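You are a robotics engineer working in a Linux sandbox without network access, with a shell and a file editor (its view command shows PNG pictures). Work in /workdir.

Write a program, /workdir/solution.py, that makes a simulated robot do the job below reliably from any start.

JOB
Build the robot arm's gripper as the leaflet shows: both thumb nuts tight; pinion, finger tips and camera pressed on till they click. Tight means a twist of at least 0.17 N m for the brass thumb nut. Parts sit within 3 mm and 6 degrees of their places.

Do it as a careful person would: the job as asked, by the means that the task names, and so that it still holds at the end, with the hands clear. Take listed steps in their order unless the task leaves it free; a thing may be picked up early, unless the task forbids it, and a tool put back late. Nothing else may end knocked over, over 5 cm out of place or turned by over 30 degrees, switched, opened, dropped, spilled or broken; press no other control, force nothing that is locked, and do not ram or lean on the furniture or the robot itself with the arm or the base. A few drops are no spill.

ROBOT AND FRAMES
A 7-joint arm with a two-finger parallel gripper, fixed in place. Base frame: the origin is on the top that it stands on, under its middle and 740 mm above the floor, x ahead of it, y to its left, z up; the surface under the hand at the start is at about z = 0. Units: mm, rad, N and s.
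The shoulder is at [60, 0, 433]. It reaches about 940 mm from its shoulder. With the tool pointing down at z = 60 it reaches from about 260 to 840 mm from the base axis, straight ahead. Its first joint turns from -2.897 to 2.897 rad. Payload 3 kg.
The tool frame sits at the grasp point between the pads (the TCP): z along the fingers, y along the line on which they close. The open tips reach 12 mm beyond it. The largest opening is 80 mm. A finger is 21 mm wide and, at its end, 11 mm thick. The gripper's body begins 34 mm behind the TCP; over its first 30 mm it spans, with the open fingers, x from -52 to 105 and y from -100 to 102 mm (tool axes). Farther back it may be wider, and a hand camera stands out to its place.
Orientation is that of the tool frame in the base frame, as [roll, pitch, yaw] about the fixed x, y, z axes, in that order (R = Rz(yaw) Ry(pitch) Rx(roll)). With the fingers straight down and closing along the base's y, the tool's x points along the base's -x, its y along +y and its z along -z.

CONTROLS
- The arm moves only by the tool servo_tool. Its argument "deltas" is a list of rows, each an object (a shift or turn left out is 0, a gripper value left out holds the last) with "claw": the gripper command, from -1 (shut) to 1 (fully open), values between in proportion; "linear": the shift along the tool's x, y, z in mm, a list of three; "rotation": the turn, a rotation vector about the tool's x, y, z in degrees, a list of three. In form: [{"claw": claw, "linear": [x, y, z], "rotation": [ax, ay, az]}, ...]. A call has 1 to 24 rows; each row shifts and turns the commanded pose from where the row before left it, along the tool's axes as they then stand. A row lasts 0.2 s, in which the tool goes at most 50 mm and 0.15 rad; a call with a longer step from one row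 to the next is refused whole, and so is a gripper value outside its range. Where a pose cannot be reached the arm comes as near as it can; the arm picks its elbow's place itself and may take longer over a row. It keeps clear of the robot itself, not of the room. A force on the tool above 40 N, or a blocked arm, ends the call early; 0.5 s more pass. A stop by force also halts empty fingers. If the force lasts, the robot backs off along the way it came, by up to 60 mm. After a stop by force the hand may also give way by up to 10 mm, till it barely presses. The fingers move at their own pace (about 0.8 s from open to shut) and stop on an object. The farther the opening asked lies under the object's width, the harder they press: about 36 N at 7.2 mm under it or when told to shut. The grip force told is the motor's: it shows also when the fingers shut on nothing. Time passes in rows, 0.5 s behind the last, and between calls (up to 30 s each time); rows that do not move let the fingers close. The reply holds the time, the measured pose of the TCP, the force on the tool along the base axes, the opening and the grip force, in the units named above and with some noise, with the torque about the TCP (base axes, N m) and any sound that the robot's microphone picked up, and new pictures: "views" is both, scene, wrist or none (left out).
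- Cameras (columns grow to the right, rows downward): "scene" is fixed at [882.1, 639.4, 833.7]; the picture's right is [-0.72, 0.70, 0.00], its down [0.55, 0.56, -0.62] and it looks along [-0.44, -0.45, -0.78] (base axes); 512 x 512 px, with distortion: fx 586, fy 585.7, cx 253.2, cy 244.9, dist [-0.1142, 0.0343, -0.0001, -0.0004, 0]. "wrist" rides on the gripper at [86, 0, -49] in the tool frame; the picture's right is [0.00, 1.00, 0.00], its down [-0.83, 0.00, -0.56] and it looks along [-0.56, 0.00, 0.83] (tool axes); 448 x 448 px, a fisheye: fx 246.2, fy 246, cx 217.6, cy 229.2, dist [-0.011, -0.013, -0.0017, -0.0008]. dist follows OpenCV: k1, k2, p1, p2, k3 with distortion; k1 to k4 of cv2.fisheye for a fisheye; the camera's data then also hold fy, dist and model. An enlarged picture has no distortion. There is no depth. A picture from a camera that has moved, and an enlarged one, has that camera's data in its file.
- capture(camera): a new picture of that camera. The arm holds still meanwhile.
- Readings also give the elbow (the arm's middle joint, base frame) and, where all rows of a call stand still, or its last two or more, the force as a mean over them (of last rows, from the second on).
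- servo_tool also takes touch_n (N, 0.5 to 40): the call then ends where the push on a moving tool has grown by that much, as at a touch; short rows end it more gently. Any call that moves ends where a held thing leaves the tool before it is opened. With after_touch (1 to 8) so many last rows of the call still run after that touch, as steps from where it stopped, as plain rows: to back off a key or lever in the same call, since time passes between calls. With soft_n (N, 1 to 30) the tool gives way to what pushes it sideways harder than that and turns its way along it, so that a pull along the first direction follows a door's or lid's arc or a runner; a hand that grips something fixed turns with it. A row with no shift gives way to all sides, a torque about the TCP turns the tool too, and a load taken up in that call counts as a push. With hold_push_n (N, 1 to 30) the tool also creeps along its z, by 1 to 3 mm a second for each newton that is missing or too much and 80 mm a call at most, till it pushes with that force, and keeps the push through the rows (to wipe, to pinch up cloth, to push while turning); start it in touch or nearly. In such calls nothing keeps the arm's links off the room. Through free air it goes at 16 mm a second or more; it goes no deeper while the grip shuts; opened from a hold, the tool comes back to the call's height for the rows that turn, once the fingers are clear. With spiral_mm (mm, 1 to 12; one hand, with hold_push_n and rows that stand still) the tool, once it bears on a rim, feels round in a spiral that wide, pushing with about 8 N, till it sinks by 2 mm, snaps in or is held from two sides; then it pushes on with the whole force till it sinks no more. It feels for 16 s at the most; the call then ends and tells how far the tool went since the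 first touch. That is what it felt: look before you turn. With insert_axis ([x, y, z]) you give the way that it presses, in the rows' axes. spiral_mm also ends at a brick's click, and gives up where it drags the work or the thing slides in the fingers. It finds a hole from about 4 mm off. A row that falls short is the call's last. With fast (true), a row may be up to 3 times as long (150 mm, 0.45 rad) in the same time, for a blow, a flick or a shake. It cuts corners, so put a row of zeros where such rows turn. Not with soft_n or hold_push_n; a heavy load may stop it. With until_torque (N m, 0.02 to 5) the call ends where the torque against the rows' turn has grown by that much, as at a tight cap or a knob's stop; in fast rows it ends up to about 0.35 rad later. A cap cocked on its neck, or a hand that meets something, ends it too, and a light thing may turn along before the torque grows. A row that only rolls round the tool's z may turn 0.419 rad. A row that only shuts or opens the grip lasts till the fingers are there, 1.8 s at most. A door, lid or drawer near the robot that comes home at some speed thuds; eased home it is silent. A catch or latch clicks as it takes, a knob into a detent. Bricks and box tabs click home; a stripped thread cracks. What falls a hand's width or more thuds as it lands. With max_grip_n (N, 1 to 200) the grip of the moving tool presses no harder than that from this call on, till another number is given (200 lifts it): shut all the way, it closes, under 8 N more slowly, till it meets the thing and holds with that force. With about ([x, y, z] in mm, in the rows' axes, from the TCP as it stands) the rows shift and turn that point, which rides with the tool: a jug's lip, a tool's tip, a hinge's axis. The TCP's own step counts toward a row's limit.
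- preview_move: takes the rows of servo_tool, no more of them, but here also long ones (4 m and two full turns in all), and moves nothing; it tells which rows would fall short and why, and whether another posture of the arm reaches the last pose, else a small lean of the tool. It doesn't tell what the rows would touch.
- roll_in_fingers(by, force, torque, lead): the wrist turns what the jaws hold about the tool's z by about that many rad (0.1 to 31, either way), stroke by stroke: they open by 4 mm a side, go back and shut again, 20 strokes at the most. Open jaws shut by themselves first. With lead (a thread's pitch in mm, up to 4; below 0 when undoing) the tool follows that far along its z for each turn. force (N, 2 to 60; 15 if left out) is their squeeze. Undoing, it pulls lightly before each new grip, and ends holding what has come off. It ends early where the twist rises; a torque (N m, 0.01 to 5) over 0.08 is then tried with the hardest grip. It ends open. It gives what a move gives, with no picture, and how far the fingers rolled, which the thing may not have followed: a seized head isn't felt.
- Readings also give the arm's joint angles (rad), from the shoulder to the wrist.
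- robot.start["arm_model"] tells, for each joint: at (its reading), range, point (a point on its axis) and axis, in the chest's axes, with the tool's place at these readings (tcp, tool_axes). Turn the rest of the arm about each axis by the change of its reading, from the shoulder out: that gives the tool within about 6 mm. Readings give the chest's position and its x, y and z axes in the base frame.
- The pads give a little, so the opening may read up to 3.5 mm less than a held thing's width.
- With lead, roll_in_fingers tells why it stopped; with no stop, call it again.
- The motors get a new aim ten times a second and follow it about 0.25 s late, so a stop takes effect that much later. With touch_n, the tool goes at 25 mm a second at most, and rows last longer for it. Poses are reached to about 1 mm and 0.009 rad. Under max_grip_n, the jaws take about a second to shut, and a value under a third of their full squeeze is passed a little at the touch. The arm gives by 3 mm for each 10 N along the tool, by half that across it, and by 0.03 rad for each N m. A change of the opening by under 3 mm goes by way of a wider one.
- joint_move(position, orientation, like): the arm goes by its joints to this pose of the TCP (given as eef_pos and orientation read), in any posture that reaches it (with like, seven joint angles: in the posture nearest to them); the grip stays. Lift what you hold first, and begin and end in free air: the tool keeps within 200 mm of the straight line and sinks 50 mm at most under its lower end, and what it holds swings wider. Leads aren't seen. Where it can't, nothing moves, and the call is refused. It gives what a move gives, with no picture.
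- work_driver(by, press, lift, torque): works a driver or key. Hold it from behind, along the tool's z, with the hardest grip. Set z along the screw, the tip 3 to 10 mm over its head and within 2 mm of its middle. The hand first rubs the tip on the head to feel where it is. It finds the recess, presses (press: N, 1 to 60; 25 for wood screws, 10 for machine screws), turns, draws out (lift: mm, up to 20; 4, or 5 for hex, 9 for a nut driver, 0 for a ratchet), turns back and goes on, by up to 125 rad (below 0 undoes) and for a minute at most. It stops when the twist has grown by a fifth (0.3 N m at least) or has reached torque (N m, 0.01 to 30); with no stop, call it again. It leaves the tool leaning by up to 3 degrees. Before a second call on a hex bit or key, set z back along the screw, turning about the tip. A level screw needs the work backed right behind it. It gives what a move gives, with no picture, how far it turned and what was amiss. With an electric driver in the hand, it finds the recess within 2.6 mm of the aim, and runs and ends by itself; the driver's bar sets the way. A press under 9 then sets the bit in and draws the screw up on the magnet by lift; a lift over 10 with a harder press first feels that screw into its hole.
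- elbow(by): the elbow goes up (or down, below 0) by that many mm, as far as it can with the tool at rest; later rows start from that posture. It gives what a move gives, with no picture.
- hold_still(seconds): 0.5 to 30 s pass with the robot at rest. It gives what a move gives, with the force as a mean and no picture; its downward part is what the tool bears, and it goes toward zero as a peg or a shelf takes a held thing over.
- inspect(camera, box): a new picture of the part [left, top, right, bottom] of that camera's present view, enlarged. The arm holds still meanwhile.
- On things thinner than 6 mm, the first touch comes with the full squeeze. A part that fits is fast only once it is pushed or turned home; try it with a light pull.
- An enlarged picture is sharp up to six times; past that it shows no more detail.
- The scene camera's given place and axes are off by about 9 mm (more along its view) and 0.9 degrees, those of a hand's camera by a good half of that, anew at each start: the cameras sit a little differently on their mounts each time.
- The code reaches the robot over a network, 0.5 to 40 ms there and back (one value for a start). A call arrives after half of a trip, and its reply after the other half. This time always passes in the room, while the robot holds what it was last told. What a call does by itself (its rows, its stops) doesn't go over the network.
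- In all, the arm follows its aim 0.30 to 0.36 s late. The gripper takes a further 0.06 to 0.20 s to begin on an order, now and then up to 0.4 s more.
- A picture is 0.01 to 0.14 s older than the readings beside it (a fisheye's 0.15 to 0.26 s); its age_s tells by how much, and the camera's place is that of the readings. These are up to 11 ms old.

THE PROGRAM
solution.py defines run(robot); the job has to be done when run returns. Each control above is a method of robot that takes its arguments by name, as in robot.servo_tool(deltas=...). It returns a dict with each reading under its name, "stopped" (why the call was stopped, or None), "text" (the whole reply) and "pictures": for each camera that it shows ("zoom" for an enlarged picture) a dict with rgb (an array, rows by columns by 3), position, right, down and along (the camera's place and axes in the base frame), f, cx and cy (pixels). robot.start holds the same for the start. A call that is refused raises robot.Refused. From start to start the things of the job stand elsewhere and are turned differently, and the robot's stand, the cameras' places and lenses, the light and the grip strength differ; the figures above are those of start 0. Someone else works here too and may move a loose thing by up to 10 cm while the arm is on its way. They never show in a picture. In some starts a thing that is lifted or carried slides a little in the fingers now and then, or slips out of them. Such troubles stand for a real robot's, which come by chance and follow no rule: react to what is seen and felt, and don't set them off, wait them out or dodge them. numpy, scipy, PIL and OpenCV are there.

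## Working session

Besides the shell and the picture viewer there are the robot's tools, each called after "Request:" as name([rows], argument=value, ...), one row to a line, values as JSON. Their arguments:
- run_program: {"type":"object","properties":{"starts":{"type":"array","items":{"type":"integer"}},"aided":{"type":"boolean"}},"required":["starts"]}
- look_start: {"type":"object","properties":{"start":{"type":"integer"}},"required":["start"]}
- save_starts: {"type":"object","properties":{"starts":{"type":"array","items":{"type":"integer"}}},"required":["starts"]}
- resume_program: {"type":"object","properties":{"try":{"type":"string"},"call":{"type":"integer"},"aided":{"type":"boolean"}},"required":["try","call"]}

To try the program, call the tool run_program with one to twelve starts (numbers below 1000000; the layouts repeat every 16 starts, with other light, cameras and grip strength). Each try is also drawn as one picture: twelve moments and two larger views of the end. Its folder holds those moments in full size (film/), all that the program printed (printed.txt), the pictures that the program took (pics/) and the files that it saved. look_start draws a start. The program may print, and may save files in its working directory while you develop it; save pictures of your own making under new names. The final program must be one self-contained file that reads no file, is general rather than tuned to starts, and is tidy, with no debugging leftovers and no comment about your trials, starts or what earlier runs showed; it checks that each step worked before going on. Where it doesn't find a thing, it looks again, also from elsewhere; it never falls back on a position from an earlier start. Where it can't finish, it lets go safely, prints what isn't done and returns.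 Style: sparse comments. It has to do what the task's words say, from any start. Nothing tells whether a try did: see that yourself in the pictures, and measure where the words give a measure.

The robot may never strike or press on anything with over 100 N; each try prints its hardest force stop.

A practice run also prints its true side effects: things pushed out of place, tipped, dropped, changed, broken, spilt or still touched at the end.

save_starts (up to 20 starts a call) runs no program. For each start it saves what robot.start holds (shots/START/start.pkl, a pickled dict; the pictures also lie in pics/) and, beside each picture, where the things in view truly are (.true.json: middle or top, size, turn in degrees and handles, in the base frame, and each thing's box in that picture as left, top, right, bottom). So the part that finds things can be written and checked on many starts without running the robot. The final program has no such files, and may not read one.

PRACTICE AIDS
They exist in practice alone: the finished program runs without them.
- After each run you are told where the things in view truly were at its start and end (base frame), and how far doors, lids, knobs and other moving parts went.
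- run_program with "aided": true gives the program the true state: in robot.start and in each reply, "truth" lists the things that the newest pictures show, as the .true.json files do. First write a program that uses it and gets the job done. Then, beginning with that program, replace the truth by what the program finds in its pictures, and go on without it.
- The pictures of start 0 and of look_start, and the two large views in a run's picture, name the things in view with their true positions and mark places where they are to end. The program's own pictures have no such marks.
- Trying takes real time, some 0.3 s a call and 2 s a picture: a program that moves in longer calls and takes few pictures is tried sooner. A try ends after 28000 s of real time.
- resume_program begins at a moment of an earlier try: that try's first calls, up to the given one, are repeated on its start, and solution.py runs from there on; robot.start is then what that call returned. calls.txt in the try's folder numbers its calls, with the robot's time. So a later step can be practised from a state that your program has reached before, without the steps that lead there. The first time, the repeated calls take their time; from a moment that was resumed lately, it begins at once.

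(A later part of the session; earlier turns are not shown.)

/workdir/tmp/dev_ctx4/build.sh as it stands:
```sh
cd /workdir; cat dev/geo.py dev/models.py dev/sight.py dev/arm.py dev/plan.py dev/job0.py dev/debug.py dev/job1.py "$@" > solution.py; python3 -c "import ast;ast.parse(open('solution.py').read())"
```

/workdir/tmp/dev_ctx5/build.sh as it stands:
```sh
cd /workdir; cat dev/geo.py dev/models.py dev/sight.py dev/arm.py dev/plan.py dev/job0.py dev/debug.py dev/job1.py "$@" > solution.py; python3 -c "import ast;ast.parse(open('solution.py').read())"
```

```bash
cd /workdir && ls && wc -l dev/*.py && cat dev/build.sh && cat dev/dry.sh
```

```text
dev
pics
runs
shots
solution.py
start0
tmp
   276 dev/arm.py
    28 dev/ba0.py
    54 dev/base.py
    61 dev/dbg.py
    57 dev/debug.py
    56 dev/exp_arm.py
    15 dev/exp_roll.py
    27 dev/exp_snap.py
    20 dev/exp_tight.py
    33 dev/exp_topple.py
    27 dev/fake.py
   322 dev/geo.py
   270 dev/geo_old.py
   246 dev/job0.py
   357 dev/job1.py
    25 dev/mk_layouts.py
    94 dev/models.py
    47 dev/models_old.py
    10 dev/mont.py
   191 dev/plan.py
    11 dev/show.py
    13 dev/show2.py
    13 dev/show3.py
   346 dev/sight.py
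     5 dev/spy_run.py
    70 dev/t_dry.py
    20 dev/t_exam.py
    11 dev/t_exam2.py
    17 dev/t_fit.py
    19 dev/t_hand.py
    21 dev/t_house.py
    58 dev/t_parts.py
    12 dev/t_pick.py
    24 dev/t_plan.py
     8 dev/t_sc2.py
    12 dev/t_sc3.py
    28 dev/t_scene.py
    14 dev/t_slide.py
    16 dev/t_steps.py
    32 dev/t_survey.py
    17 dev/t_view.py
    21 dev/t_wr.py
    15 dev/tri.py
  3019 total
cd /workdir; cat dev/geo.py dev/models.py dev/sight.py dev/arm.py dev/plan.py dev/job0.py dev/debug.py dev/job1.py dev/spy_run.py "$@" > solution.py; python3 -c "import ast;ast.parse(open('solution.py').read())"; python3 -m pyflakes solution.py 2>/dev/null | head
cd /workdir; export OMP_NUM_THREADS=1 OPENBLAS_NUM_THREADS=1
python3 dev/t_dry.py $1 $2 0 1 2 3 4 5 6 7 > tmp/p0.txt 2>&1 & python3 dev/t_dry.py $1 $2 8 9 10 11 12 13 14 15 > tmp/p1.txt 2>&1; wait; cat tmp/p0.txt tmp/p1.txt
```

```bash
cd /workdir && cat dev/geo.py dev/models.py
```

```text
import re
from contextlib import suppress
from functools import cached_property
from heapq import heappop, heappush
from itertools import islice, product

import cv2
import numpy as np
from scipy import ndimage
from scipy.spatial import ConvexHull, cKDTree
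from scipy.spatial.transform import Rotation


# ---------------------------------------------------------------- frames

UP = np.array([0.0, 0.0, 1.0])


def unit(vector):
    return vector / max(np.linalg.norm(vector), 1e-9)


def turn(vector):
    return Rotation.from_rotvec(np.asarray(vector, float)).as_matrix()


def frame(place=(0, 0, 0), axes=None):
    T = np.eye(4)
    T[:3, 3] = place
    if axes is not None:
        T[:3, :3] = axes
    return T


def flat(x, y, z, yaw):
    return frame((x, y, z), turn((0, 0, yaw)))


def apply(T, points):
    return np.asarray(points, float) @ T[:3, :3].T + T[:3, 3]


def inverse(T):
    return frame(-T[:3, :3].T @ T[:3, 3], T[:3, :3].T)


def shifted(T, by):
    return frame(T[:3, 3] + by, T[:3, :3])


def yaw_of(T):
    return np.arctan2(T[1, 0], T[0, 0])


def wrap(angle, period=2 * np.pi):
    return (angle + period / 2) % period - period / 2


def rotation_between(A, B):
    """The rotation vector, in base axes, that takes A's axes to B's."""
    return Rotation.from_matrix(B[:3, :3] @ A[:3, :3].T).as_rotvec()


# ---------------------------------------------------------------- solids

class Solid:
    """A convex body: the hull of its corners, grown by a radius."""

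    def __init__(self, corners, radius=0.0):
        self.corners = np.asarray(corners, float)
        self.radius = radius


def prism(outline, z0, z1, radius=0.0):
    return Solid([(x, y, z) for z in {z0 + radius, z1 - radius} for x, y in outline], radius)


def box(x0, x1, y0, y1, z0, z1, radius=0.0):
    r = radius
    return prism([(x, y) for x in (x0 + r, x1 - r) for y in (y0 + r, y1 - r)], z0, z1, r)


def circle(x, y, r, n=36):
    a = np.arange(n) * 2 * np.pi / n
    return np.c_[x + r * np.cos(a), y + r * np.sin(a)]


def rod(x, y, r, z0, z1, radius=0.0):
    return prism(circle(x, y, r - radius), z0, z1, radius)


def rounded(hx, hy, r):
    ring = circle(0, 0, r, 24) @ turn((0, 0, np.pi / 24))[:2, :2] / np.cos(np.pi / 24)
    return ring + np.sign(ring) * (hx - r, hy - r)


def surface(solids, spacing):
    """Points all over the faces of the solids."""
    points = []
    for solid in solids:
        hull = ConvexHull(solid.corners)
        for corners, plane in zip(solid.corners[hull.simplices], hull.equations):
            n = int(np.linalg.norm(corners - corners[[1, 2, 0]], axis=1).max() / spacing) + 1
            shares = np.array([(i, j, n - i - j) for i in range(n + 1) for j in range(n + 1 - i)]) / n
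            points.append(shares @ corners + plane[:3] * solid.radius)
    points = np.concatenate(points)
    points = points[np.argsort(-np.abs(points).sum(1))]
    return points[np.unique(np.round(points / spacing), axis=0, return_index=True)[1]]


def bounds(solids):
    return (np.min([s.corners.min(0) - s.radius for s in solids], 0),
            np.max([s.corners.max(0) + s.radius for s in solids], 0))


def distance_to_block(origin, rays, solid, T, margin=0.0):
    """How far the rays go before they meet the solid's bounding box; inf where they miss it."""
    low, high = bounds([solid])
    start, along = apply(inverse(T), origin), rays @ T[:3, :3] + 1e-9
    a, b = (low - margin - start) / along, (high + margin - start) / along
    enter, leave = np.minimum(a, b).max(1), np.maximum(a, b).min(1)
    return np.where((enter < leave) & (leave > 0), enter, np.inf)


def behind(eye, points, blocks):
    """Which of the points the blocks hide from the eye."""
    ways = np.linalg.norm(points - eye, axis=1)
    hidden = np.zeros(len(points), bool)
    for solid, T in blocks:
        hidden |= distance_to_block(eye, (points - eye) / ways[:, None], solid, T, 0.5) < ways - 3
    return hidden


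# ---------------------------------------------------------------- pictures

class View:
    """A picture with its camera, and the solids of the hand where they show in it."""

    def __init__(self, picture):
        self.picture = picture
        self.rgb = np.asarray(picture['rgb'])
        self.focal = np.array([picture['f'], picture.get('fy', picture['f'])])
        self.centre = np.array([picture['cx'], picture['cy']])
        self.model = picture.get('model')
        self.dist = np.asarray(picture.get('dist', ()), float)
        axes = np.array([picture['right'], picture['down'], picture['along']], float)
        u, _, vt = np.linalg.svd(axes)
        self.pose = frame(picture['position'], (u @ vt).T)
        self.inks = {}
        self.hand = []

    def depth(self, points):
        return (points - self.pose[:3, 3]) @ self.pose[:3, 2]

    def project(self, points):
        q = (np.atleast_2d(points) - self.pose[:3, 3]) @ self.pose[:3, :3]
        if self.model == 'fisheye':
            r = np.maximum(np.hypot(q[:, 0], q[:, 1]), 1e-9)
            t = np.arctan2(r, q[:, 2])
            xy = q[:, :2] * (t * np.polyval([*self.dist[::-1], 1], np.minimum(t * t, 2)) / r)[:, None]
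        else:
            xy = q[:, :2] / np.maximum(q[:, 2:], 1e-3)
            if self.model:
                r2 = np.minimum((xy ** 2).sum(1, keepdims=True), 1)
                xy = xy * (1 + self.dist[0] * r2 + self.dist[1] * r2 ** 2)
        return xy * self.focal + self.centre

    def rays(self, pixels):
        seen = (np.atleast_2d(pixels) - self.centre) / self.focal
        if self.model == 'fisheye':
            r = np.maximum(np.linalg.norm(seen, axis=1), 1e-9)
            t = r
            for _ in range(6):
                t = r / np.polyval([*self.dist[::-1], 1], np.minimum(t * t, 2))
            q = np.c_[seen * (np.sin(t) / r)[:, None], np.cos(t)]
        else:
            xy = seen
            for _ in range(6 if self.model else 0):
                r2 = (xy ** 2).sum(1, keepdims=True)
                xy = seen / (1 + self.dist[0] * r2 + self.dist[1] * r2 ** 2)
            q = np.c_[xy, np.ones(len(xy))]
        return q / np.linalg.norm(q, axis=1, keepdims=True) @ self.pose[:3, :3].T

    def on_level(self, pixels, z):
        rays = self.rays(pixels)
        return self.pose[:3, 3] + rays * ((z - self.pose[2, 3]) / np.minimum(rays[:, 2], -0.02))[:, None]

    def ink(self, name):
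        """A one-channel picture in which the named colour is high."""
        if name not in self.inks:
            rgb = cv2.GaussianBlur(self.rgb.astype(np.float32), (0, 0), 0.8)
            r, g, b = np.moveaxis(rgb, 2, 0)
            total = r + g + b + 45
            self.inks[name] = {
                'light': lambda: total / total.mean() / 2,
                'dark': lambda: -total / total.mean() / 2,
                'black': lambda: -1.5 * (2 * g - r - b) / total - total / total.mean() / 2,
                'white': lambda: (r - 0.3 * g) / total.mean() * 2,
                'blue': lambda: (2 * b - r - g) / total,
                'warm': lambda: 2 * (r - b) / total,
                'green': lambda: 3 * (2 * g - r - b) / total - total / total.mean() / 3,
            }[name]()
        return self.inks[name]


def sample(image, pixels):
    pixels = pixels.astype(np.float32)
    return cv2.remap(image, pixels[..., 0], pixels[..., 1], cv2.INTER_LINEAR, borderMode=cv2.BORDER_REPLICATE)


def hull_of(view, solid, T):
    """The solid's outline in the picture: corner numbers, pixels, outward normals, radius in pixels."""
    corners = apply(T, solid.corners)
    pixels = view.project(corners)
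    order = cv2.convexHull(pixels.astype(np.float32), returnPoints=False)[:, 0]
    ring = pixels[order]
    sides = np.roll(ring, -1, 0) - ring
    normals = np.c_[sides[:, 1], -sides[:, 0]] / np.maximum(np.linalg.norm(sides, axis=1, keepdims=True), 1e-9)
    return order, ring, normals, solid.radius * view.focal[0] / max(view.depth(corners.mean(0)), 1)


def within(hull, pixels, margin):
    _, ring, normals, radius = hull
    return (pixels @ normals.T - (ring * normals).sum(1)).max(1) < radius + margin


def outline(view, solids, T, hiding=(), spacing=4.0):
    """Points on the joint outline of the solids: in their frame, normals in the picture, radii."""
    hulls = [hull_of(view, s, T) for s in solids]
    points, normals, radii, owner = [], [], [], []
    for i, (solid, (order, ring, outward, _)) in enumerate(zip(solids, hulls)):
        ends = np.r_[0, np.cumsum(np.linalg.norm(np.roll(ring, -1, 0) - ring, axis=1))]
        at = np.linspace(0, ends[-1], int(np.clip(ends[-1] / spacing, 4, 400)), endpoint=False) + 1e-3
        side = np.clip(np.searchsorted(ends, at) - 1, 0, len(order) - 1)
        share = ((at - ends[side]) / np.maximum(np.diff(ends)[side], 1e-9))[:, None]
        points.append(solid.corners[order[side]] * (1 - share) + solid.corners[np.roll(order, -1)[side]] * share)
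        normals.append(outward[side])
        radii.append(np.full(len(at), solid.radius))
        owner.append(np.full(len(at), i))
    points, normals, radii, owner = map(np.concatenate, (points, normals, radii, owner))
    pixels = edge_pixels(view, apply(T, points), normals, radii)
    keep = ((pixels > 4) & (pixels < np.array(view.rgb.shape[1::-1]) - 5)).all(1)
    for i, hull in enumerate(hulls):
        keep &= (owner == i) | ~within(hull, pixels + 2 * normals, 0.3)
    for solid, place in view.hand:
        keep &= ~within(hull_of(view, solid, place), pixels, 5)
    keep &= ~behind(view.pose[:3, 3], apply(T, points), hiding)
    return points[keep], normals[keep], radii[keep]


def edge_pixels(view, points, normals, radii):
    """Where rounded edges show: a sphere off the lens axis is drawn wider."""
    rays = points - view.pose[:3, 3]
    across = np.c_[-normals[:, 1], normals[:, 0], np.zeros(len(normals))] @ view.pose[:3, :3].T
    out = np.cross(across, rays)
    out /= np.maximum(np.linalg.norm(out, axis=1, keepdims=True), 1e-9)
    return view.project(points + out * radii[:, None])


def find_edges(view, ink, pixels, normals, reach):
    """The offsets along the normals at which the ink drops most, and the size of the drop."""
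    steps = np.arange(-reach - 3, reach + 3.1, 0.5)
    line = pixels[:, None] + normals[:, None] * steps[:, None]
    side = np.c_[-normals[:, 1], normals[:, 0]][:, None]
    level = sum(sample(view.ink(ink), line + k * side) for k in (-1, 0, 1)) / 3
    drop = level[:, :-4] - level[:, 4:]
    at = steps[2:-2]
    best = np.argmax((drop * np.exp(-0.5 * (at / (reach + 1)) ** 2))[:, 2:-2], axis=1) + 2
    rows = np.arange(len(pixels))
    strength = drop[rows, best]
    colour = sum(sample(view.rgb.astype(np.float32), line + k * side) for k in (-1, 0, 1))
    change = np.linalg.norm(colour[:, :-4] - colour[:, 4:], axis=2)
    near = best[:, None] + np.arange(-2, 3)
    best = np.clip(best + np.argmax(change[rows[:, None], near], axis=1) - 2, 1, len(at) - 2)
    a, b, c = (change[rows, best + k] for k in (-1, 0, 1))
    return at[best] + 0.25 * np.clip((a - c) / np.minimum(a - 2 * b + c, -1e-6), -2, 2), strength


def fit_edges(scene, start, spread, reaches=(12, 8, 5, 3, 3)):
    """Fits parameters so that model outlines meet the edges in pictures.

    scene(x) lists (view, pose, features, hiding), a feature being (solids, ink); spread is
    how far each parameter is expected to lie from its start. Returns the parameters, the
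    share of the outline that was matched, and the parameters' standard errors.
    """
    start, spread = np.asarray(start, float), np.asarray(spread, float)
    x = start.copy()
    step = np.minimum(spread * 1e-3, 1e-3)
    for reach in reaches:
        marks = []
        for i, (view, T, features, hiding) in enumerate(scene(x)):
            found = []
            for solids, ink in features:
                points, normals, radii = outline(view, solids, T, hiding)
                if len(points):
                    pixels = edge_pixels(view, apply(T, points), normals, radii)
                    offset, strength = find_edges(view, ink, pixels, normals, reach)
                    bulge = ((pixels - view.project(apply(T, points))) * normals).sum(1)
                    leeway = np.maximum(0.45 * view.focal[0] / np.linalg.norm(apply(T, points) - view.pose[:3, 3], axis=1), 1.5)
                    found.append((points, normals, (pixels * normals).sum(1) + offset - bulge, strength, leeway))
            if found:
                marks.append((i, *map(np.concatenate, zip(*found))))
        if not marks:
            return x, 0.0, spread

        def misses(x):
            now = scene(x)
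            return np.concatenate([(now[i][0].project(apply(now[i][1], p)) * n).sum(1) - at for i, p, n, at, *_ in marks])

        trust = np.clip((np.concatenate([m[4] for m in marks]) - 0.01) / 0.05, 0, 1)
        miss = misses(x)
        J = np.array([(misses(x + d) - miss) / d.sum() for d in np.diag(step)]).T
        move = np.zeros(len(x))
        for scale in np.geomspace(reach, max(reach / 4, 0.7), 8):
            left = miss + J @ move
            weight = trust / (1 + (left / scale) ** 2) ** 2 / 9
            H = J.T @ (J * weight[:, None]) + np.diag(spread ** -2.0)
            move = -np.linalg.solve(H, J.T @ (miss * weight) + (x - start) / spread ** 2)
        x = x + move
    scene(x)
    matched = np.mean((np.abs(miss + J @ move) < np.concatenate([m[5] for m in marks])) & (trust > 0.3))
    return x, matched, np.sqrt(np.diag(np.linalg.inv(H)))


# ---------------------------------------------------------------- the kit
# Each part has its origin on its underside. The housing's is on the table, under the servo's
# shaft, with the camera's peg at +x, +y.

DECK, RIM, POST_TOP, STUD_TOP = 34.8, 40.5, 59.5, 74.6
STUDS = (46.0, -46.0)
PEG = (50.0, 48.0)
JAW_POST = 38.0


def jaw_solids():
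    teeth = [prism([(x - 2.1, 18.8), (x + 2.1, 18.8), (x + 0.5, 14.1), (x - 0.5, 14.1), (x, 21)], 0, 24)
             for x in -72.7 + 2 * np.pi * np.arange(12)]
    return [box(-76, 5, 18.8, 30.9, 0, 24), box(-5, 5, -8, 20, 14.5, 24), box(-5, 5, -8, 8, 14.5, 43.8),
            box(-2.9, 2.9, -5, 5, 42, 56.8, 0.5), *teeth]


def pinion_solids():
    tooth = np.array([(12.5, -1.7), (12.5, 1.7), (16, 1.35), (16, -1.35), (17.9, 0.5), (17.9, -0.5)])
    return [rod(0, 0, 13.5, 1, 11.2), *[prism(tooth @ turn((0, 0, k * np.pi / 8))[:2, :2], 1, 11.2) for k in range(16)]]


SOLIDS = {
    'housing': [box(-83.8, 83.8, -58, 58, 0, 6), prism(rounded(66, 57, 6.5), 6, DECK),
                *[rod(0, y, 7.4, DECK, POST_TOP) for y in STUDS], *[rod(0, y, 2.9, POST_TOP, STUD_TOP, 0.5) for y in STUDS],
                *[box(*sides, DECK, RIM) for sides in ((-66, 66, 31.4, 34.9), (-66, 66, -34.9, -31.4), (62, 66, -34.9, 34.9),
                                                       (-66, -62, -34.9, 34.9), (20, 62, -13.7, 13.7), (-62, -40, -13.7, 13.7))]],
    'peg': [box(PEG[0] - 4, PEG[0] + 4, PEG[1] - 4, PEG[1] + 4, DECK, 46.4, 0.4)],
    'servo': [box(-30, 10, -10, 10, 0, 37.2, 0.5), box(-37, 17, -9.8, 9.8, 27.8, 29.8, 0.3),
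              rod(0, 0, 6.3, 36, 39.6), rod(0, 0, 3, 39.1, 46.2, 0.5)],
    'pinion': pinion_solids(),
    'jaw': jaw_solids(),
    'bridge': [prism(rounded(18.5, 56.5, 8.5), 0, 4, 0.5), box(-8, 8, -14, 14, 0, 16, 1)],
    'nut': [rod(0, 0, 12.15, 4.5, 14), rod(0, 0, 7, 0, 5)],
    'tip': [box(-7.5, 7.5, -10, 10, 0, 23.2, 1.8)],
    'camera': [box(-9, 9, -9, 9, 0, 22.3, 1.6), rod(0, 0, 6.5, 21, 27.8, 0.5)],
    'leaflet': [box(-210, 210, -3, 0, 0, 297)],
    'wall': [box(-900, 900, -262, -260, 0, 600)],
    'stand': [box(-180, 147, -135, 215, 70, 100), rod(0, 0, 109, 0, 70)],
}
LEAFLET_LEAN = frame(axes=turn((0.47, 0, 0)))
POCKET = box(-30.5, 10.5, -10.5, 10.5, DECK, DECK)

# Outlines that show as edges, each with the ink that is higher inside it.
FEATURES = {
    'housing': [(SOLIDS['housing'], 'white'), (SOLIDS['peg'], 'dark'), ([POCKET], 'dark'),
                ([box(20.1, 62, -13.7, 13.7, 40.2, 40.2)], 'light'), ([box(-62, -40.1, -13.7, 13.7, 40.2, 40.2)], 'light'),
                ([box(-62, 62, -31.4, 31.4, RIM, RIM)], 'dark')],
    'servo': [(SOLIDS['servo'][:3], 'dark'), (SOLIDS['servo'][3:], 'warm')],
    'pinion': [(SOLIDS['pinion'], 'warm')],
    'jaw': [(SOLIDS['jaw'], 'blue')],
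    'bridge': [(SOLIDS['bridge'], 'black'), ([rod(0, y, 3.5, 4, 4) for y in STUDS], 'dark')],
    'nut': [(SOLIDS['nut'], 'warm'), ([rod(0, 0, 3.65, 14, 14)], 'dark')],
    'tip': [(SOLIDS['tip'], 'warm')],
    'camera': [(SOLIDS['camera'][:1], 'green'), (SOLIDS['camera'][1:], 'black')],
}
OUTLINES = {kind: features[:1] if kind in ('bridge', 'nut') else features for kind, features in FEATURES.items()}
SOCKETS = {'tip': (2.9, 5, 0), 'pinion': (3, 3, 1)}
COUNT = {'bridge': 1, 'servo': 1, 'pinion': 1, 'jaw': 2, 'nut': 2, 'tip': 2, 'camera': 1}
SYMMETRY = {'housing': 2, 'servo': 1, 'pinion': 16, 'jaw': 1, 'bridge': 2, 'nut': 24, 'tip': 2, 'camera': 4}
SURFACES = {kind: surface(solids, {'leaflet': 12, 'wall': 35, 'stand': 8}.get(kind, 3)) for kind, solids in SOLIDS.items()}
SURFACES['bridge'] = surface([box(-18.5, 18.5, -56.5, 56.5, 0, 4), SOLIDS['bridge'][1]], 3)


class Thing:
    def __init__(self, kind, pose, score=1.0):
        self.kind, self.pose, self.score = kind, pose, score
        self.grade = 0.0

    def overlaps(self, other):
        large = {self.kind, other.kind} <= {'servo', 'bridge'} or self.kind == other.kind == 'jaw'
        return np.linalg.norm((self.middle - other.middle)[:2]) < (30 if large else 12)

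    @property
    def middle(self):
        return apply(self.pose, np.mean(bounds(SOLIDS[self.kind]), 0))

    @property
    def upright(self):
        return self.pose[2, 2] > np.cos(0.12)

    @property
    def radius(self):
        return np.linalg.norm(np.ptp(SURFACES[self.kind], axis=0)) / 2

    @property
    def points(self):
        return apply(self.pose, SURFACES[self.kind])

    @property
    def blocks(self):
        return [(solid, self.pose) for solid in SOLIDS[self.kind][:8 if self.kind == 'housing' else 4]]
```

```bash
cd /workdir && cat dev/plan.py
```

```text
# ---------------------------------------------------------------- choosing a grip

class Grip:
    """A way to hold a part: the hand's pose on it as it comes in, and once the fingers have turned it square."""

    def __init__(self, kind, pose, square):
        self.kind, self.pose, self.square = kind, pose, square

    @cached_property
    def width(self):
        return self.breadth(self.square)

    @cached_property
    def span(self):
        return self.breadth(self.pose)

    @cached_property
    def depth(self):
        """How far the fingers reach down the part's sides."""
        x, y, z = apply(inverse(self.pose), SURFACES[self.kind]).T
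        return 12 - z[(np.abs(x) < 25) & (np.abs(y) < 25)].min(initial=12)

    def breadth(self, pose):
        x, y, z = apply(inverse(pose), SURFACES[self.kind]).T
        return 2 * np.abs(y[(np.abs(x) < 11) & (z < 12.5) & (np.abs(y) < 32)]).max(initial=0)


def upright_grip(kind, x, y, floor, yaw, lean=0.0, off=0.0, skew=0.0):
    """A grip over (x, y) of a standing part, with the finger ends at height `floor`.

    The hand may lean about its closing line, stand off along the pads, and come in askew.
    """
    hand = frame((off, 0, floor + 5 * np.cos(lean) + 10.5 * abs(np.sin(lean))), down(0) @ turn((0, lean, 0)))
    return Grip(kind, *[backed(flat(x, y, 0, a) @ hand, 7) for a in (yaw + skew, yaw)])


def round_about(x, y, floor, count=4, first=0.0):
    return [(x, y, floor, first + k * 2 * np.pi / count) for k in range(count)]


HOLDS = {
    'servo': round_about(-18, 0, 30.5, 2),
    'pinion': round_about(0, 0, 2.2, 16, np.pi / 16),
    'jaw': round_about(0, 0, 26.5),
    'bridge': round_about(0, 0, 6),
    'nut': round_about(0, 0, 3, 24),
    'tip': round_about(0, 0, 7) + round_about(0, 0, 14),
    'camera': round_about(0, 0, 10) + round_about(0, 0, 14.5),
}
# Holds that do for moving a part aside, each list with its handicap.
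SPARE_HOLDS = {
    'servo': [(0, round_about(-10, 0, 22, 2) + round_about(-10, 0, 30.5, 2))],
    'pinion': [(0, HOLDS['pinion']), (0.3, round_about(0, 0, 7, 16, np.pi / 16))],
    'jaw': [(0, HOLDS['jaw']), (0.2, round_about(-35, 22.5, 10, 2)), (0.5, round_about(-62, 22.5, 12, 2))],
    'bridge': [(0, HOLDS['bridge']), *[(handicap, round_about(0, side * y, 0.8, 2, np.pi / 2))
                                       for handicap, y in ((0.8, 32), (1.0, 42), (1.3, 48), (1.5, 52)) for side in (1, -1)]],
    'nut': [(0, round_about(0, 0, 4, 12)), (0.15, round_about(0, 0, 8, 12))],
    'tip': [(0, round_about(0, 0, 7)), (0.1, round_about(0, 0, 14))],
    'camera': [(0, round_about(0, 0, 8)), (0.1, round_about(0, 0, 14))],
}
GRIPS = {kind: [upright_grip(kind, *hold) for hold in holds] for kind, holds in HOLDS.items()}


def room_to_grip(part, grip, points):
    """The opening to come in with, and the room that it leaves."""
    T = part.pose @ grip.pose
    if in_reach(T) and clearance(T, HAND_BODY, points, 2) > 1.2 and grip.width > 0 and in_reach(backed(T, grip.depth + 20)):
        for gap in (14, 8):
            blocks = hand_blocks(grip.span + gap)
            room = clearance(T, blocks, points, 8)
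            if room > (3 if gap > 8 else 1.2) and clearance(T, blocks, part.points, 2) > 1:
                return grip.span + gap, room - (gap < 14)
    return 0, 0


def fitting_grips(points, part, seat, wrist=0.0):
    """Grips with room where the part lies and at its seat, best first: (grip, opening, seat as turned)."""
    seats = [seat @ flat(0, 0, 0, k * 2 * np.pi / SYMMETRY[part.kind]) for k in range(SYMMETRY[part.kind])]
    options, at_seat = [], {}
    for grip in GRIPS[part.kind]:
        opening, space = room_to_grip(part, grip, points)
        for turned in seats if space > 0 else ():
            T, P = part.pose @ grip.pose, turned @ grip.pose
            key = (*np.round(P[:3, 0], 2), round(P[2, 3]), round(grip.width))
            if key not in at_seat:
                at_seat[key] = clearance(P, hand_blocks(grip.width + 6), points, 6) if in_reach(P) else 0
            if at_seat[key] > 1:
                effort = abs(wrist_turn(T) - wrist) + abs(wrist_turn(P) - wrist_turn(T))
                options.append((0.3 * effort + 0.3 * grip.pose[2, 3] - space - at_seat[key], len(options), grip, opening, turned))
    return [option[2:] for option in sorted(options)]


def shifting_grips(points, part, worst=np.inf):
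    """Grips that do for moving the part elsewhere, the least awkward first: (grip, opening)."""
    skews = (0,) if part.kind in ('nut', 'pinion') else (0, -0.15, 0.15, -0.3, 0.3, -0.5, 0.5, -0.7, 0.7)
    ways = [(handicap + 0.8 * abs(lean) + 0.06 * abs(off) + 2.5 * abs(skew), hold, lean, off, skew)
            for handicap, holds in SPARE_HOLDS[part.kind] for hold in holds
            for off, skew in (product((0, -4, 4, -7, 7), skews) if hold[2] > 1 else product([0], skews[:3]))
            for lean in (0, -0.2, 0.2, -0.35, 0.35, -0.5, 0.5, 0.65, 0.76, 0.83, 0.88)]
    options = []
    for awkward, hold, lean, off, skew in sorted(ways, key=lambda way: way[0]):
        while options and options[0][0] + 0.1 < awkward:
            yield heappop(options)[2:]
        if awkward > worst:
            break
        grip = upright_grip(part.kind, *hold, lean, off, skew)
        grip.note = (hold[:3], lean, off, skew)
        opening, space = room_to_grip(part, grip, points)
        if space > 0:
            strain = max(abs(np.linalg.norm(wrist_of(part.pose @ grip.pose) - SHOULDER) - 472) - 218, 0)
            heappush(options, (awkward + 0.02 * strain + 3 / (space + 0.5) - 0.35, id(grip), grip, opening))
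    yield from (option[2:] for option in sorted(options))


def pinches(kind, axes):
    """Where a hand with these axes gets a fair hold on the part: (its pose there, the pads' contact, width)."""
    local = SURFACES[kind] @ axes
    low, high = local.min(0), local.max(0)
    for x, z in product(np.arange(low[0] - 4, high[0] + 4, 2.5), np.arange(low[2] - 8, high[2] - 5, 2)):
        across, along = np.abs(local[:, 0] - x), local[:, 2] - z
        between, pads = local[(across < 12.5) & (along < 13.5)], local[(across < 10) & (along < 11.5) & (along > -8)]
        if len(pads) > 8 and between[:, 2].min() - z > -25:
            left, right = between[:, 1].min(), between[:, 1].max()
            sides = [pads[np.abs(pads[:, 1] - y) < 1][:, ::2] for y in (left, right)]
            contact = min(map(len, sides))
            if contact > 3 and right - left < 56 and np.linalg.norm(sides[0].mean(0) - sides[1].mean(0)) < 5:
                yield frame(axes @ (x, (left + right) / 2, z), axes), contact, right - left


def righting_grips(points, part, top=UP):
    """Grips that turn a toppled part toward upright, best first: (grip, opening, how it is then put down)."""
    up, shape = part.pose[2, :3], SURFACES[part.kind]
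    round_part = part.kind in ('nut', 'pinion') and abs(up[2]) < 0.98
    lines = np.array([unit(np.cross(UP, up))] if round_part else np.eye(3)[:2])
    leans = np.arange(-0.55, 0.91, 0.05)
    hands = down(0) @ turn(np.outer(leans, (0, 1, 0)))
    corners = corners_of(hand_blocks(50))
    lowest = (hands[:, 2] @ corners.T).min(1)
    ways = []
    for line in (line for line in (*lines, *-lines) if abs(line @ up) < 0.6):
        ahead = unit(np.cross(up, line))
        level = turn(-ahead * np.arcsin(line @ up))
        for lean in leans[1::2]:
            axes = np.c_[ahead, line, np.cross(ahead, line)] @ turn((0, lean, 0))
            tilts = np.arccos(np.clip(hands[:, 2] @ axes.T @ top, -1, 1))
            for square, contact, width in pinches(part.kind, axes):
                depths = (hands[:, 2] @ apply(inverse(square), shape).T).min(1)
                costs = np.where(lowest > depths + 1.5, np.maximum(tilts, 0.1) + 0.1 * np.abs(leans), np.inf)
                k = np.argmin(costs)
                cost = costs[k] + 0.1 * abs(lean) + 2 / contact + 0.002 * np.linalg.norm(square[:3, 3] - shape.mean(0))
                lie = frame((0, 0, -depths[k]), hands[k]) @ inverse(square)
                poses = [square] if abs(line @ up) < 0.05 else [square, frame(square[:3, 3], level @ axes)]
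                for extra, pose in enumerate(poses):
                    if cost < 4 and apply(part.pose @ pose, corners_of(hand_blocks(width + 14)))[:, 2].min() > 1.5:
                        ways.append((cost + extra * abs(line @ up), len(ways), Grip(part.kind, pose, square), lie))
    chosen = []
    for cost, _, grip, lie in sorted(ways):
        if all(np.linalg.norm(rotation_between(grip.pose, other.pose)) > 0.15 for other, _, _ in chosen):
            opening, space = room_to_grip(part, grip, points)
            if space > 0:
                grip.note = (round(cost, 2), 'lean', np.linalg.norm(lean_of(part.pose @ grip.pose)).round(2), 'left', np.arccos(min(lie[2, :3] @ top, 1)).round(2))
                chosen.append((grip, opening, flat(0, 0, 0, yaw_of(part.pose @ grip.pose)) @ lie))
                yield chosen[-1]


def free_places(room, part, grip, seat, lie=None):
    """Poses on bare table where the part can be put down from this grip: as in lie, or else ready to be fitted."""
    points, ready = room.points(without=part), lie is None
    lie = flat(0, 0, 0, yaw_of(part.pose)) if ready else lie
    lie = shifted(lie, Thing(part.kind, lie).middle * (-1, -1, 0))
    bare = cv2.distanceTransform(room.bare.astype(np.uint8), cv2.DIST_L2, 5) * CELL
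    places = GROUND[::5, ::5][bare[::5, ::5] > 35]
    out = np.linalg.norm(places[:, :2] - SHOULDER[:2], axis=1)
    places = places[(out > 300) & (out < 660) & (np.linalg.norm(places[:, :2] - room.housing.pose[:2, 3], axis=1) > 150)]
    others = cKDTree(points[:, :2])
    effort = (np.linalg.norm(places - part.middle, axis=1) + 0.5 * np.linalg.norm(places - seat[:3, 3], axis=1)
              - 3 * np.minimum(others.query(places[:, :2])[0], 60 + part.radius))
    start = wrist_turn(part.pose @ grip.square)
    for place in places[np.argsort(effort)][:150]:
        for spin in (0, 0.5, -0.5, 1, -1, 1.6, -1.6, 2.3, -2.3, 3.1):
            there = Thing(part.kind, flat(*place, spin) @ lie)
            foot = there.points[::10, :2]
            T = there.pose @ grip.square
            if (sample(bare, foot[None] / CELL + len(bare) / 2).min() > 25 and others.query(foot)[0].min() > 25
                    and in_reach(T) and in_reach(backed(T, 80)) and in_reach(raised(T, 100)) and abs(wrist_turn(T) - start) < 3.5
                    and clearance(T, hand_blocks(grip.width + 14), points) > (2.5 if ready else 1)
                    and (not ready or fitting_grips(points, there, seat))):
                yield there.pose
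                break
```

```bash
cd /workdir && cat dev/arm.py
```

```text
# ---------------------------------------------------------------- the arm's shape and reach

SHOULDER = np.array([60.0, 0.0, 433.0])
GIVE = 0.3  # mm per N along the tool


def down(yaw):
    c, s = np.cos(yaw), np.sin(yaw)
    return np.array([[c, s, 0], [s, -c, 0], [0, 0, -1.0]])


def backed(T, by):
    return shifted(T, -by * T[:3, 2])


def raised(T, height):
    return shifted(T, UP * max(height - T[2, 3], 0))


def lean_of(T):
    axis = np.cross(-UP, T[:3, 2])
    return unit(axis) * np.arctan2(np.linalg.norm(axis), -T[2, 2])


def bearing(place):
    return np.arctan2(place[1] - SHOULDER[1], place[0] - SHOULDER[0])


def wrist_turn(T):
    """How far the hand is turned on the arm, counted so that its blind sector is never crossed."""
    return wrap(yaw_of(turn(-lean_of(T)) @ T[:3, :3]) - np.pi - bearing(T[:3, 3]) - 0.785) + 0.785


def wrist_of(T):
    flange = T[:3, 3] - 207 * T[:3, 2]
    inward = np.cross(T[:3, 2], np.cross(SHOULDER - flange, T[:3, 2]))
    return flange + 88 * unit(inward)


def in_reach(T):
    wrist = wrist_of(T)
    span = np.linalg.norm(wrist - SHOULDER)
    if not (228 < span < 708 and -1.9 < wrist_turn(T) < 3.45):
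        return False
    slope = np.arccos((wrist - SHOULDER)[2] / span) + np.arccos((span ** 2 + 392.8 ** 2 - 326.6 ** 2) / (2 * span * 392.8)) + 0.212
    inward, _, along = T[:3, 2] @ turn((0, 0, bearing(wrist))) @ turn((0, slope, 0))
    return inward > 0 or along > np.cos(0.5)


# The hand in the tool frame, as blocks (x0, x1, y0, y1, front) that reach back for good.
HAND_BODY = np.array([(-35, 35, -104, 104, -28), (-55, 0, -24, 24, -42.5), (-45, 0, -60, 60, -40), (-46, 0, -78, 78, -45),
                      (-52, 0, -72, 72, -52), (79, 103, -15, 15, -46), (0, 103, -15, 15, -57), (-70, 70, -70, 70, -100)])


def hand_blocks(opening):
    h = opening / 2
    fingers = [(-10.5, 10.5, *sorted((side * h, side * (h + thick))), front)
               for side in (-1, 1) for thick, front in ((11.5, 12), (23, -3.5), (28, -19.5))]
    return np.vstack([fingers, HAND_BODY])


def corners_of(blocks):
    return np.array([(x, y, front) for x0, x1, y0, y1, front in blocks for x in (x0, x1) for y in (y0, y1)])


def hand_solids(opening):
    """What shows of the hand in its own camera."""
    h = opening / 2
    fingers = [Solid([(x, side * y, z) for x in (-10.5, 10.5) for y, z in section])
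               for side in (-1, 1) for section in (((h, 12), (h + 11.5, 12), (h, -9), (h + 12, -9)),
                                                   ((h + 7, -3), (h + 13, -3), (h + 12, -34), (h + 27, -34), (h + 27, -20)))]
    return [*fingers, box(-32, 32, -102, 102, -100, -33)]


def line_between(A, B, step):
    """Poses on the straight way from A to B, one to a row."""
    shift, spin = (B - A)[:3, 3], rotation_between(A, B)
    rows = int(max(np.linalg.norm(shift) / step, np.linalg.norm(spin) / 0.13)) + 1
    return [frame(A[:3, 3] + u * shift, turn(u * spin) @ A[:3, :3]) for u in np.arange(1, rows + 1) / rows]


def lines_through(corners, step):
    return [T for A, B in zip(corners, corners[1:]) if not np.allclose(A, B) for T in line_between(A, B, step)]


def rows_through(start, poses):
    steps = [inverse(A) @ B for A, B in zip([start, *poses], poses)]
    return [{'linear': D[:3, 3].tolist(), 'rotation': Rotation.from_matrix(D[:3, :3]).as_rotvec(degrees=True).tolist()}
            for D in steps]


class Chain:
    """The arm's joints."""

    def __init__(self, start):
        model = start['arm_model']
        chest = frame(start['chest position'], np.array(start['chest axes']).T)
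        self.zero, self.limits = np.array(model['at']), np.array(model['range']).T
        self.points, self.axes = apply(chest, model['point']), np.array(model['axis']) @ chest[:3, :3].T
        self.tool = chest @ frame(model['tcp'], np.array(model['tool_axes']).T)

    def forward(self, angles):
        T, axes, points = np.eye(4), [], []
        for point, axis, R in zip(self.points, self.axes, turn(self.axes * (angles - self.zero)[:, None])):
            axes.append(T[:3, :3] @ axis)
            points.append(apply(T, point))
            T = T @ frame(point - R @ point, R)
        return T @ self.tool, np.array(axes), np.array(points)

    def posture(self, T):
        """Joint angles for the pose, with the elbow up and the forearm untwisted; None if out of reach."""
        angles = np.array([bearing(wrist_of(T)), 0.4, 0, 2.2, 0, 0.5, -wrist_turn(T)])
        freedom = np.diag([1, 1, 0.3, 1, 0.3, 1, 1])
        for _ in range(60):
            now, axes, points = self.forward(angles)
            miss = np.r_[(T - now)[:3, 3] / 300, rotation_between(now, T)]
            if np.linalg.norm(miss) < 1e-3:
                return angles
            J = np.vstack([np.cross(axes, now[:3, 3] - points).T / 300, axes.T])
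            step = freedom @ J.T @ np.linalg.solve(J @ freedom @ J.T + 0.002 * np.eye(6), miss)
            angles = np.clip(angles + step / max(np.abs(step).max() / 0.3, 1), self.limits[0] + 0.04, self.limits[1] - 0.04)
        return None


# ---------------------------------------------------------------- driving the arm

class Arm:
    def __init__(self, robot):
        self.robot = robot
        self.chain = Chain(robot.start)
        self.clicked = False
        self.note(robot.start)
        self.aim = self.pose.copy()
        self.lens = View(robot.start['pictures']['wrist'])
        self.mount = inverse(self.pose) @ self.lens.pose
        self.at_rest = True

    def note(self, reply):
        self.reply = reply
        self.pose = frame(reply['eef_pos'], Rotation.from_euler('xyz', reply['orientation']).as_matrix())
        self.angles = np.array(reply['joint angles'])
        self.width = reply['grip_width']
        self.force = np.array(reply.get('mean force', reply['contact_force']))
        self.twist = reply['moment'][2]
        for sound in re.findall(r'\b(snap|click|pop)\b', ' '.join(re.findall(r'heard:.*', reply['text']))):
            self.clicked = sound != 'pop'
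        self.bumped = 'passed its limit' in (reply.get('stopped') or '')

    def follow(self, poses, **options):
        """Runs through the poses; False if the call was cut short."""
        rows = rows_through(self.aim, poses)
        self.at_rest = False
        for first in range(0, len(rows), 24):
            self.note(self.robot.servo_tool(deltas=rows[first:first + 24], **options))
            if self.reply['stopped'] or 'commanded pose' in self.reply['text']:
                self.aim = self.pose.copy()
                return False
        self.aim = poses[-1] if np.linalg.norm((poses[-1] - self.pose)[:3, 3]) < 15 else self.pose.copy()
        return True

    def move(self, T, step=45.0, rest=0, **options):
        done = self.follow(line_between(self.aim, T, step) + [T] * rest, **options)
        self.at_rest = done and rest > 1
        return done

    def along(self, corners):
        """Goes in straight lines through the corners."""
        poses = lines_through(corners, 30)
        return not poses or self.follow(poses)

    def swing(self, T, angles):
        """Goes to T by the joints; False if that is refused or cut short."""
        try:
            self.note(self.robot.joint_move(position=T[:3, 3].tolist(), like=angles.tolist(),
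                                            orientation=Rotation.from_matrix(T[:3, :3]).as_euler('xyz').tolist()))
        except self.robot.Refused:
            return False
        self.at_rest = False
        self.aim = self.pose.copy() if self.reply['stopped'] else T
        return not self.reply['stopped']

    def spin(self, to, place):
        """Turns the last joint alone to that angle, ending with the TCP at place."""
        angles = np.r_[self.angles[:6], to]
        return self.swing(frame(place, down(yaw_of(self.pose) + self.angles[6] - to)), angles)

    def press(self, force, rows=6, **options):
        self.follow([self.aim] * rows, hold_push_n=force, **options)
        self.aim = backed(self.pose, -GIVE * abs(self.force[2]))

    def ease_off(self):
        """Takes the push off what the hand bears on, without pulling at it."""
        self.follow([self.aim] * 2)
        self.move(shifted(self.aim, GIVE * (self.force[2] - 1) * UP))
        self.aim[2, 3] = self.pose[2, 3]

    def settle(self, T, within=0.4):
        """Goes to T and takes out what the arm misses it by."""
        self.move(T, 20, rest=2)
        for _ in range(3):
            miss, askew = (T - self.pose)[:3, 3], rotation_between(self.pose, T)
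            if np.hypot(*miss[:2]) < within and np.linalg.norm(askew) < 0.012:
                break
            self.move(frame(self.aim[:3, 3] + 0.7 * miss, turn(0.6 * askew) @ self.aim[:3, :3]), rest=2)

    def grip(self, opening, force=200):
        self.note(self.robot.servo_tool(deltas=[{'claw': float(np.clip(opening / 40 - 1, -1, 1))}], max_grip_n=force))

    def pixel_of(self, points, T):
        self.lens.pose = T @ self.mount
        return self.lens.project(points)

    def look(self, point, half):
        """An enlarged picture that spans `half` mm to each side of the point."""
        if not self.at_rest:
            self.note(self.robot.hold_still(seconds=0.5))
            self.at_rest = True
        centre = self.pixel_of(point, self.pose)[0]
        reach = max(np.arctan2(half, np.linalg.norm(point - self.lens.pose[:3, 3])) * self.lens.focal[0], 30)
        if reach > 125:
            view = View(self.robot.capture(camera='wrist')['pictures']['wrist'])
        else:
            centre = np.clip(centre, reach, len(self.lens.rgb) - reach)
            box = [int(v) for v in (*(centre - reach), *(centre + reach))]
            view = View(self.robot.inspect(camera='wrist', box=box)['pictures']['zoom'])
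        view.tool, view.pose = self.pose.copy(), self.pose @ self.mount
        view.hand = [(solid, view.tool) for solid in hand_solids(self.width)]
        return view


# ---------------------------------------------------------------- what stands about

class Room:
    def __init__(self):
        self.housing = None
        self.fixed = [Thing('stand', np.eye(4))]
        self.fitted = []
        self.loose = []
        self.bare = np.zeros(GROUND.shape[:2], bool)

    def things(self, without=None):
        return [thing for thing in self.fixed + self.fitted + self.loose if thing is not without]

    def points(self, without=None):
        return np.concatenate([thing.points for thing in self.things(without)])

    def forget(self, part):
        self.loose = [other for other in self.loose if other is not part]

    def blocks(self):
        return [block for thing in self.fixed + self.fitted if thing.kind != 'wall' for block in thing.blocks]

    def holds(self, part):
        """Whether the part lies within the work space round the housing."""
        wall = self.fixed[-1]
        return np.linalg.norm(part.middle - self.housing.middle) < 560 and apply(inverse(wall.pose), part.middle)[1] > -150


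def clearance(T, blocks, points, most=15.0):
    """How far the hand at T, and the forearm, stay from the points and, but for the finger ends, from the table."""
    least = min(most, apply(T, corners_of(blocks[blocks[:, 4] < 12]))[:, 2].min())
    local = (points - T[:3, 3]) @ T[:3, :3]
    local = local[(np.abs(local[:, 0] - 20) < 90 + most) & (np.abs(local[:, 1]) < 104 + most) & (local[:, 2] < blocks[:, 4].max() + most)]
    for x0, x1, y0, y1, front in blocks:
        x, y, z = local[local[:, 2] < front + least].T
        if len(x):
            gaps = np.maximum([np.abs(x - (x0 + x1) / 2) - (x1 - x0) / 2, np.abs(y - (y0 + y1) / 2) - (y1 - y0) / 2, z - front], 0)
            least = min(least, np.sqrt((gaps ** 2).sum(0).min()))
    wrist = wrist_of(T)
    high = points[points[:, 2] > wrist[2] - 90]
    for joint in (wrist, 0.8 * wrist + 0.2 * SHOULDER, T[:3, 3] - 207 * T[:3, 2]):
        if len(high):
            least = min(least, np.linalg.norm(high - joint, axis=1).min() - 72)
    return least
```

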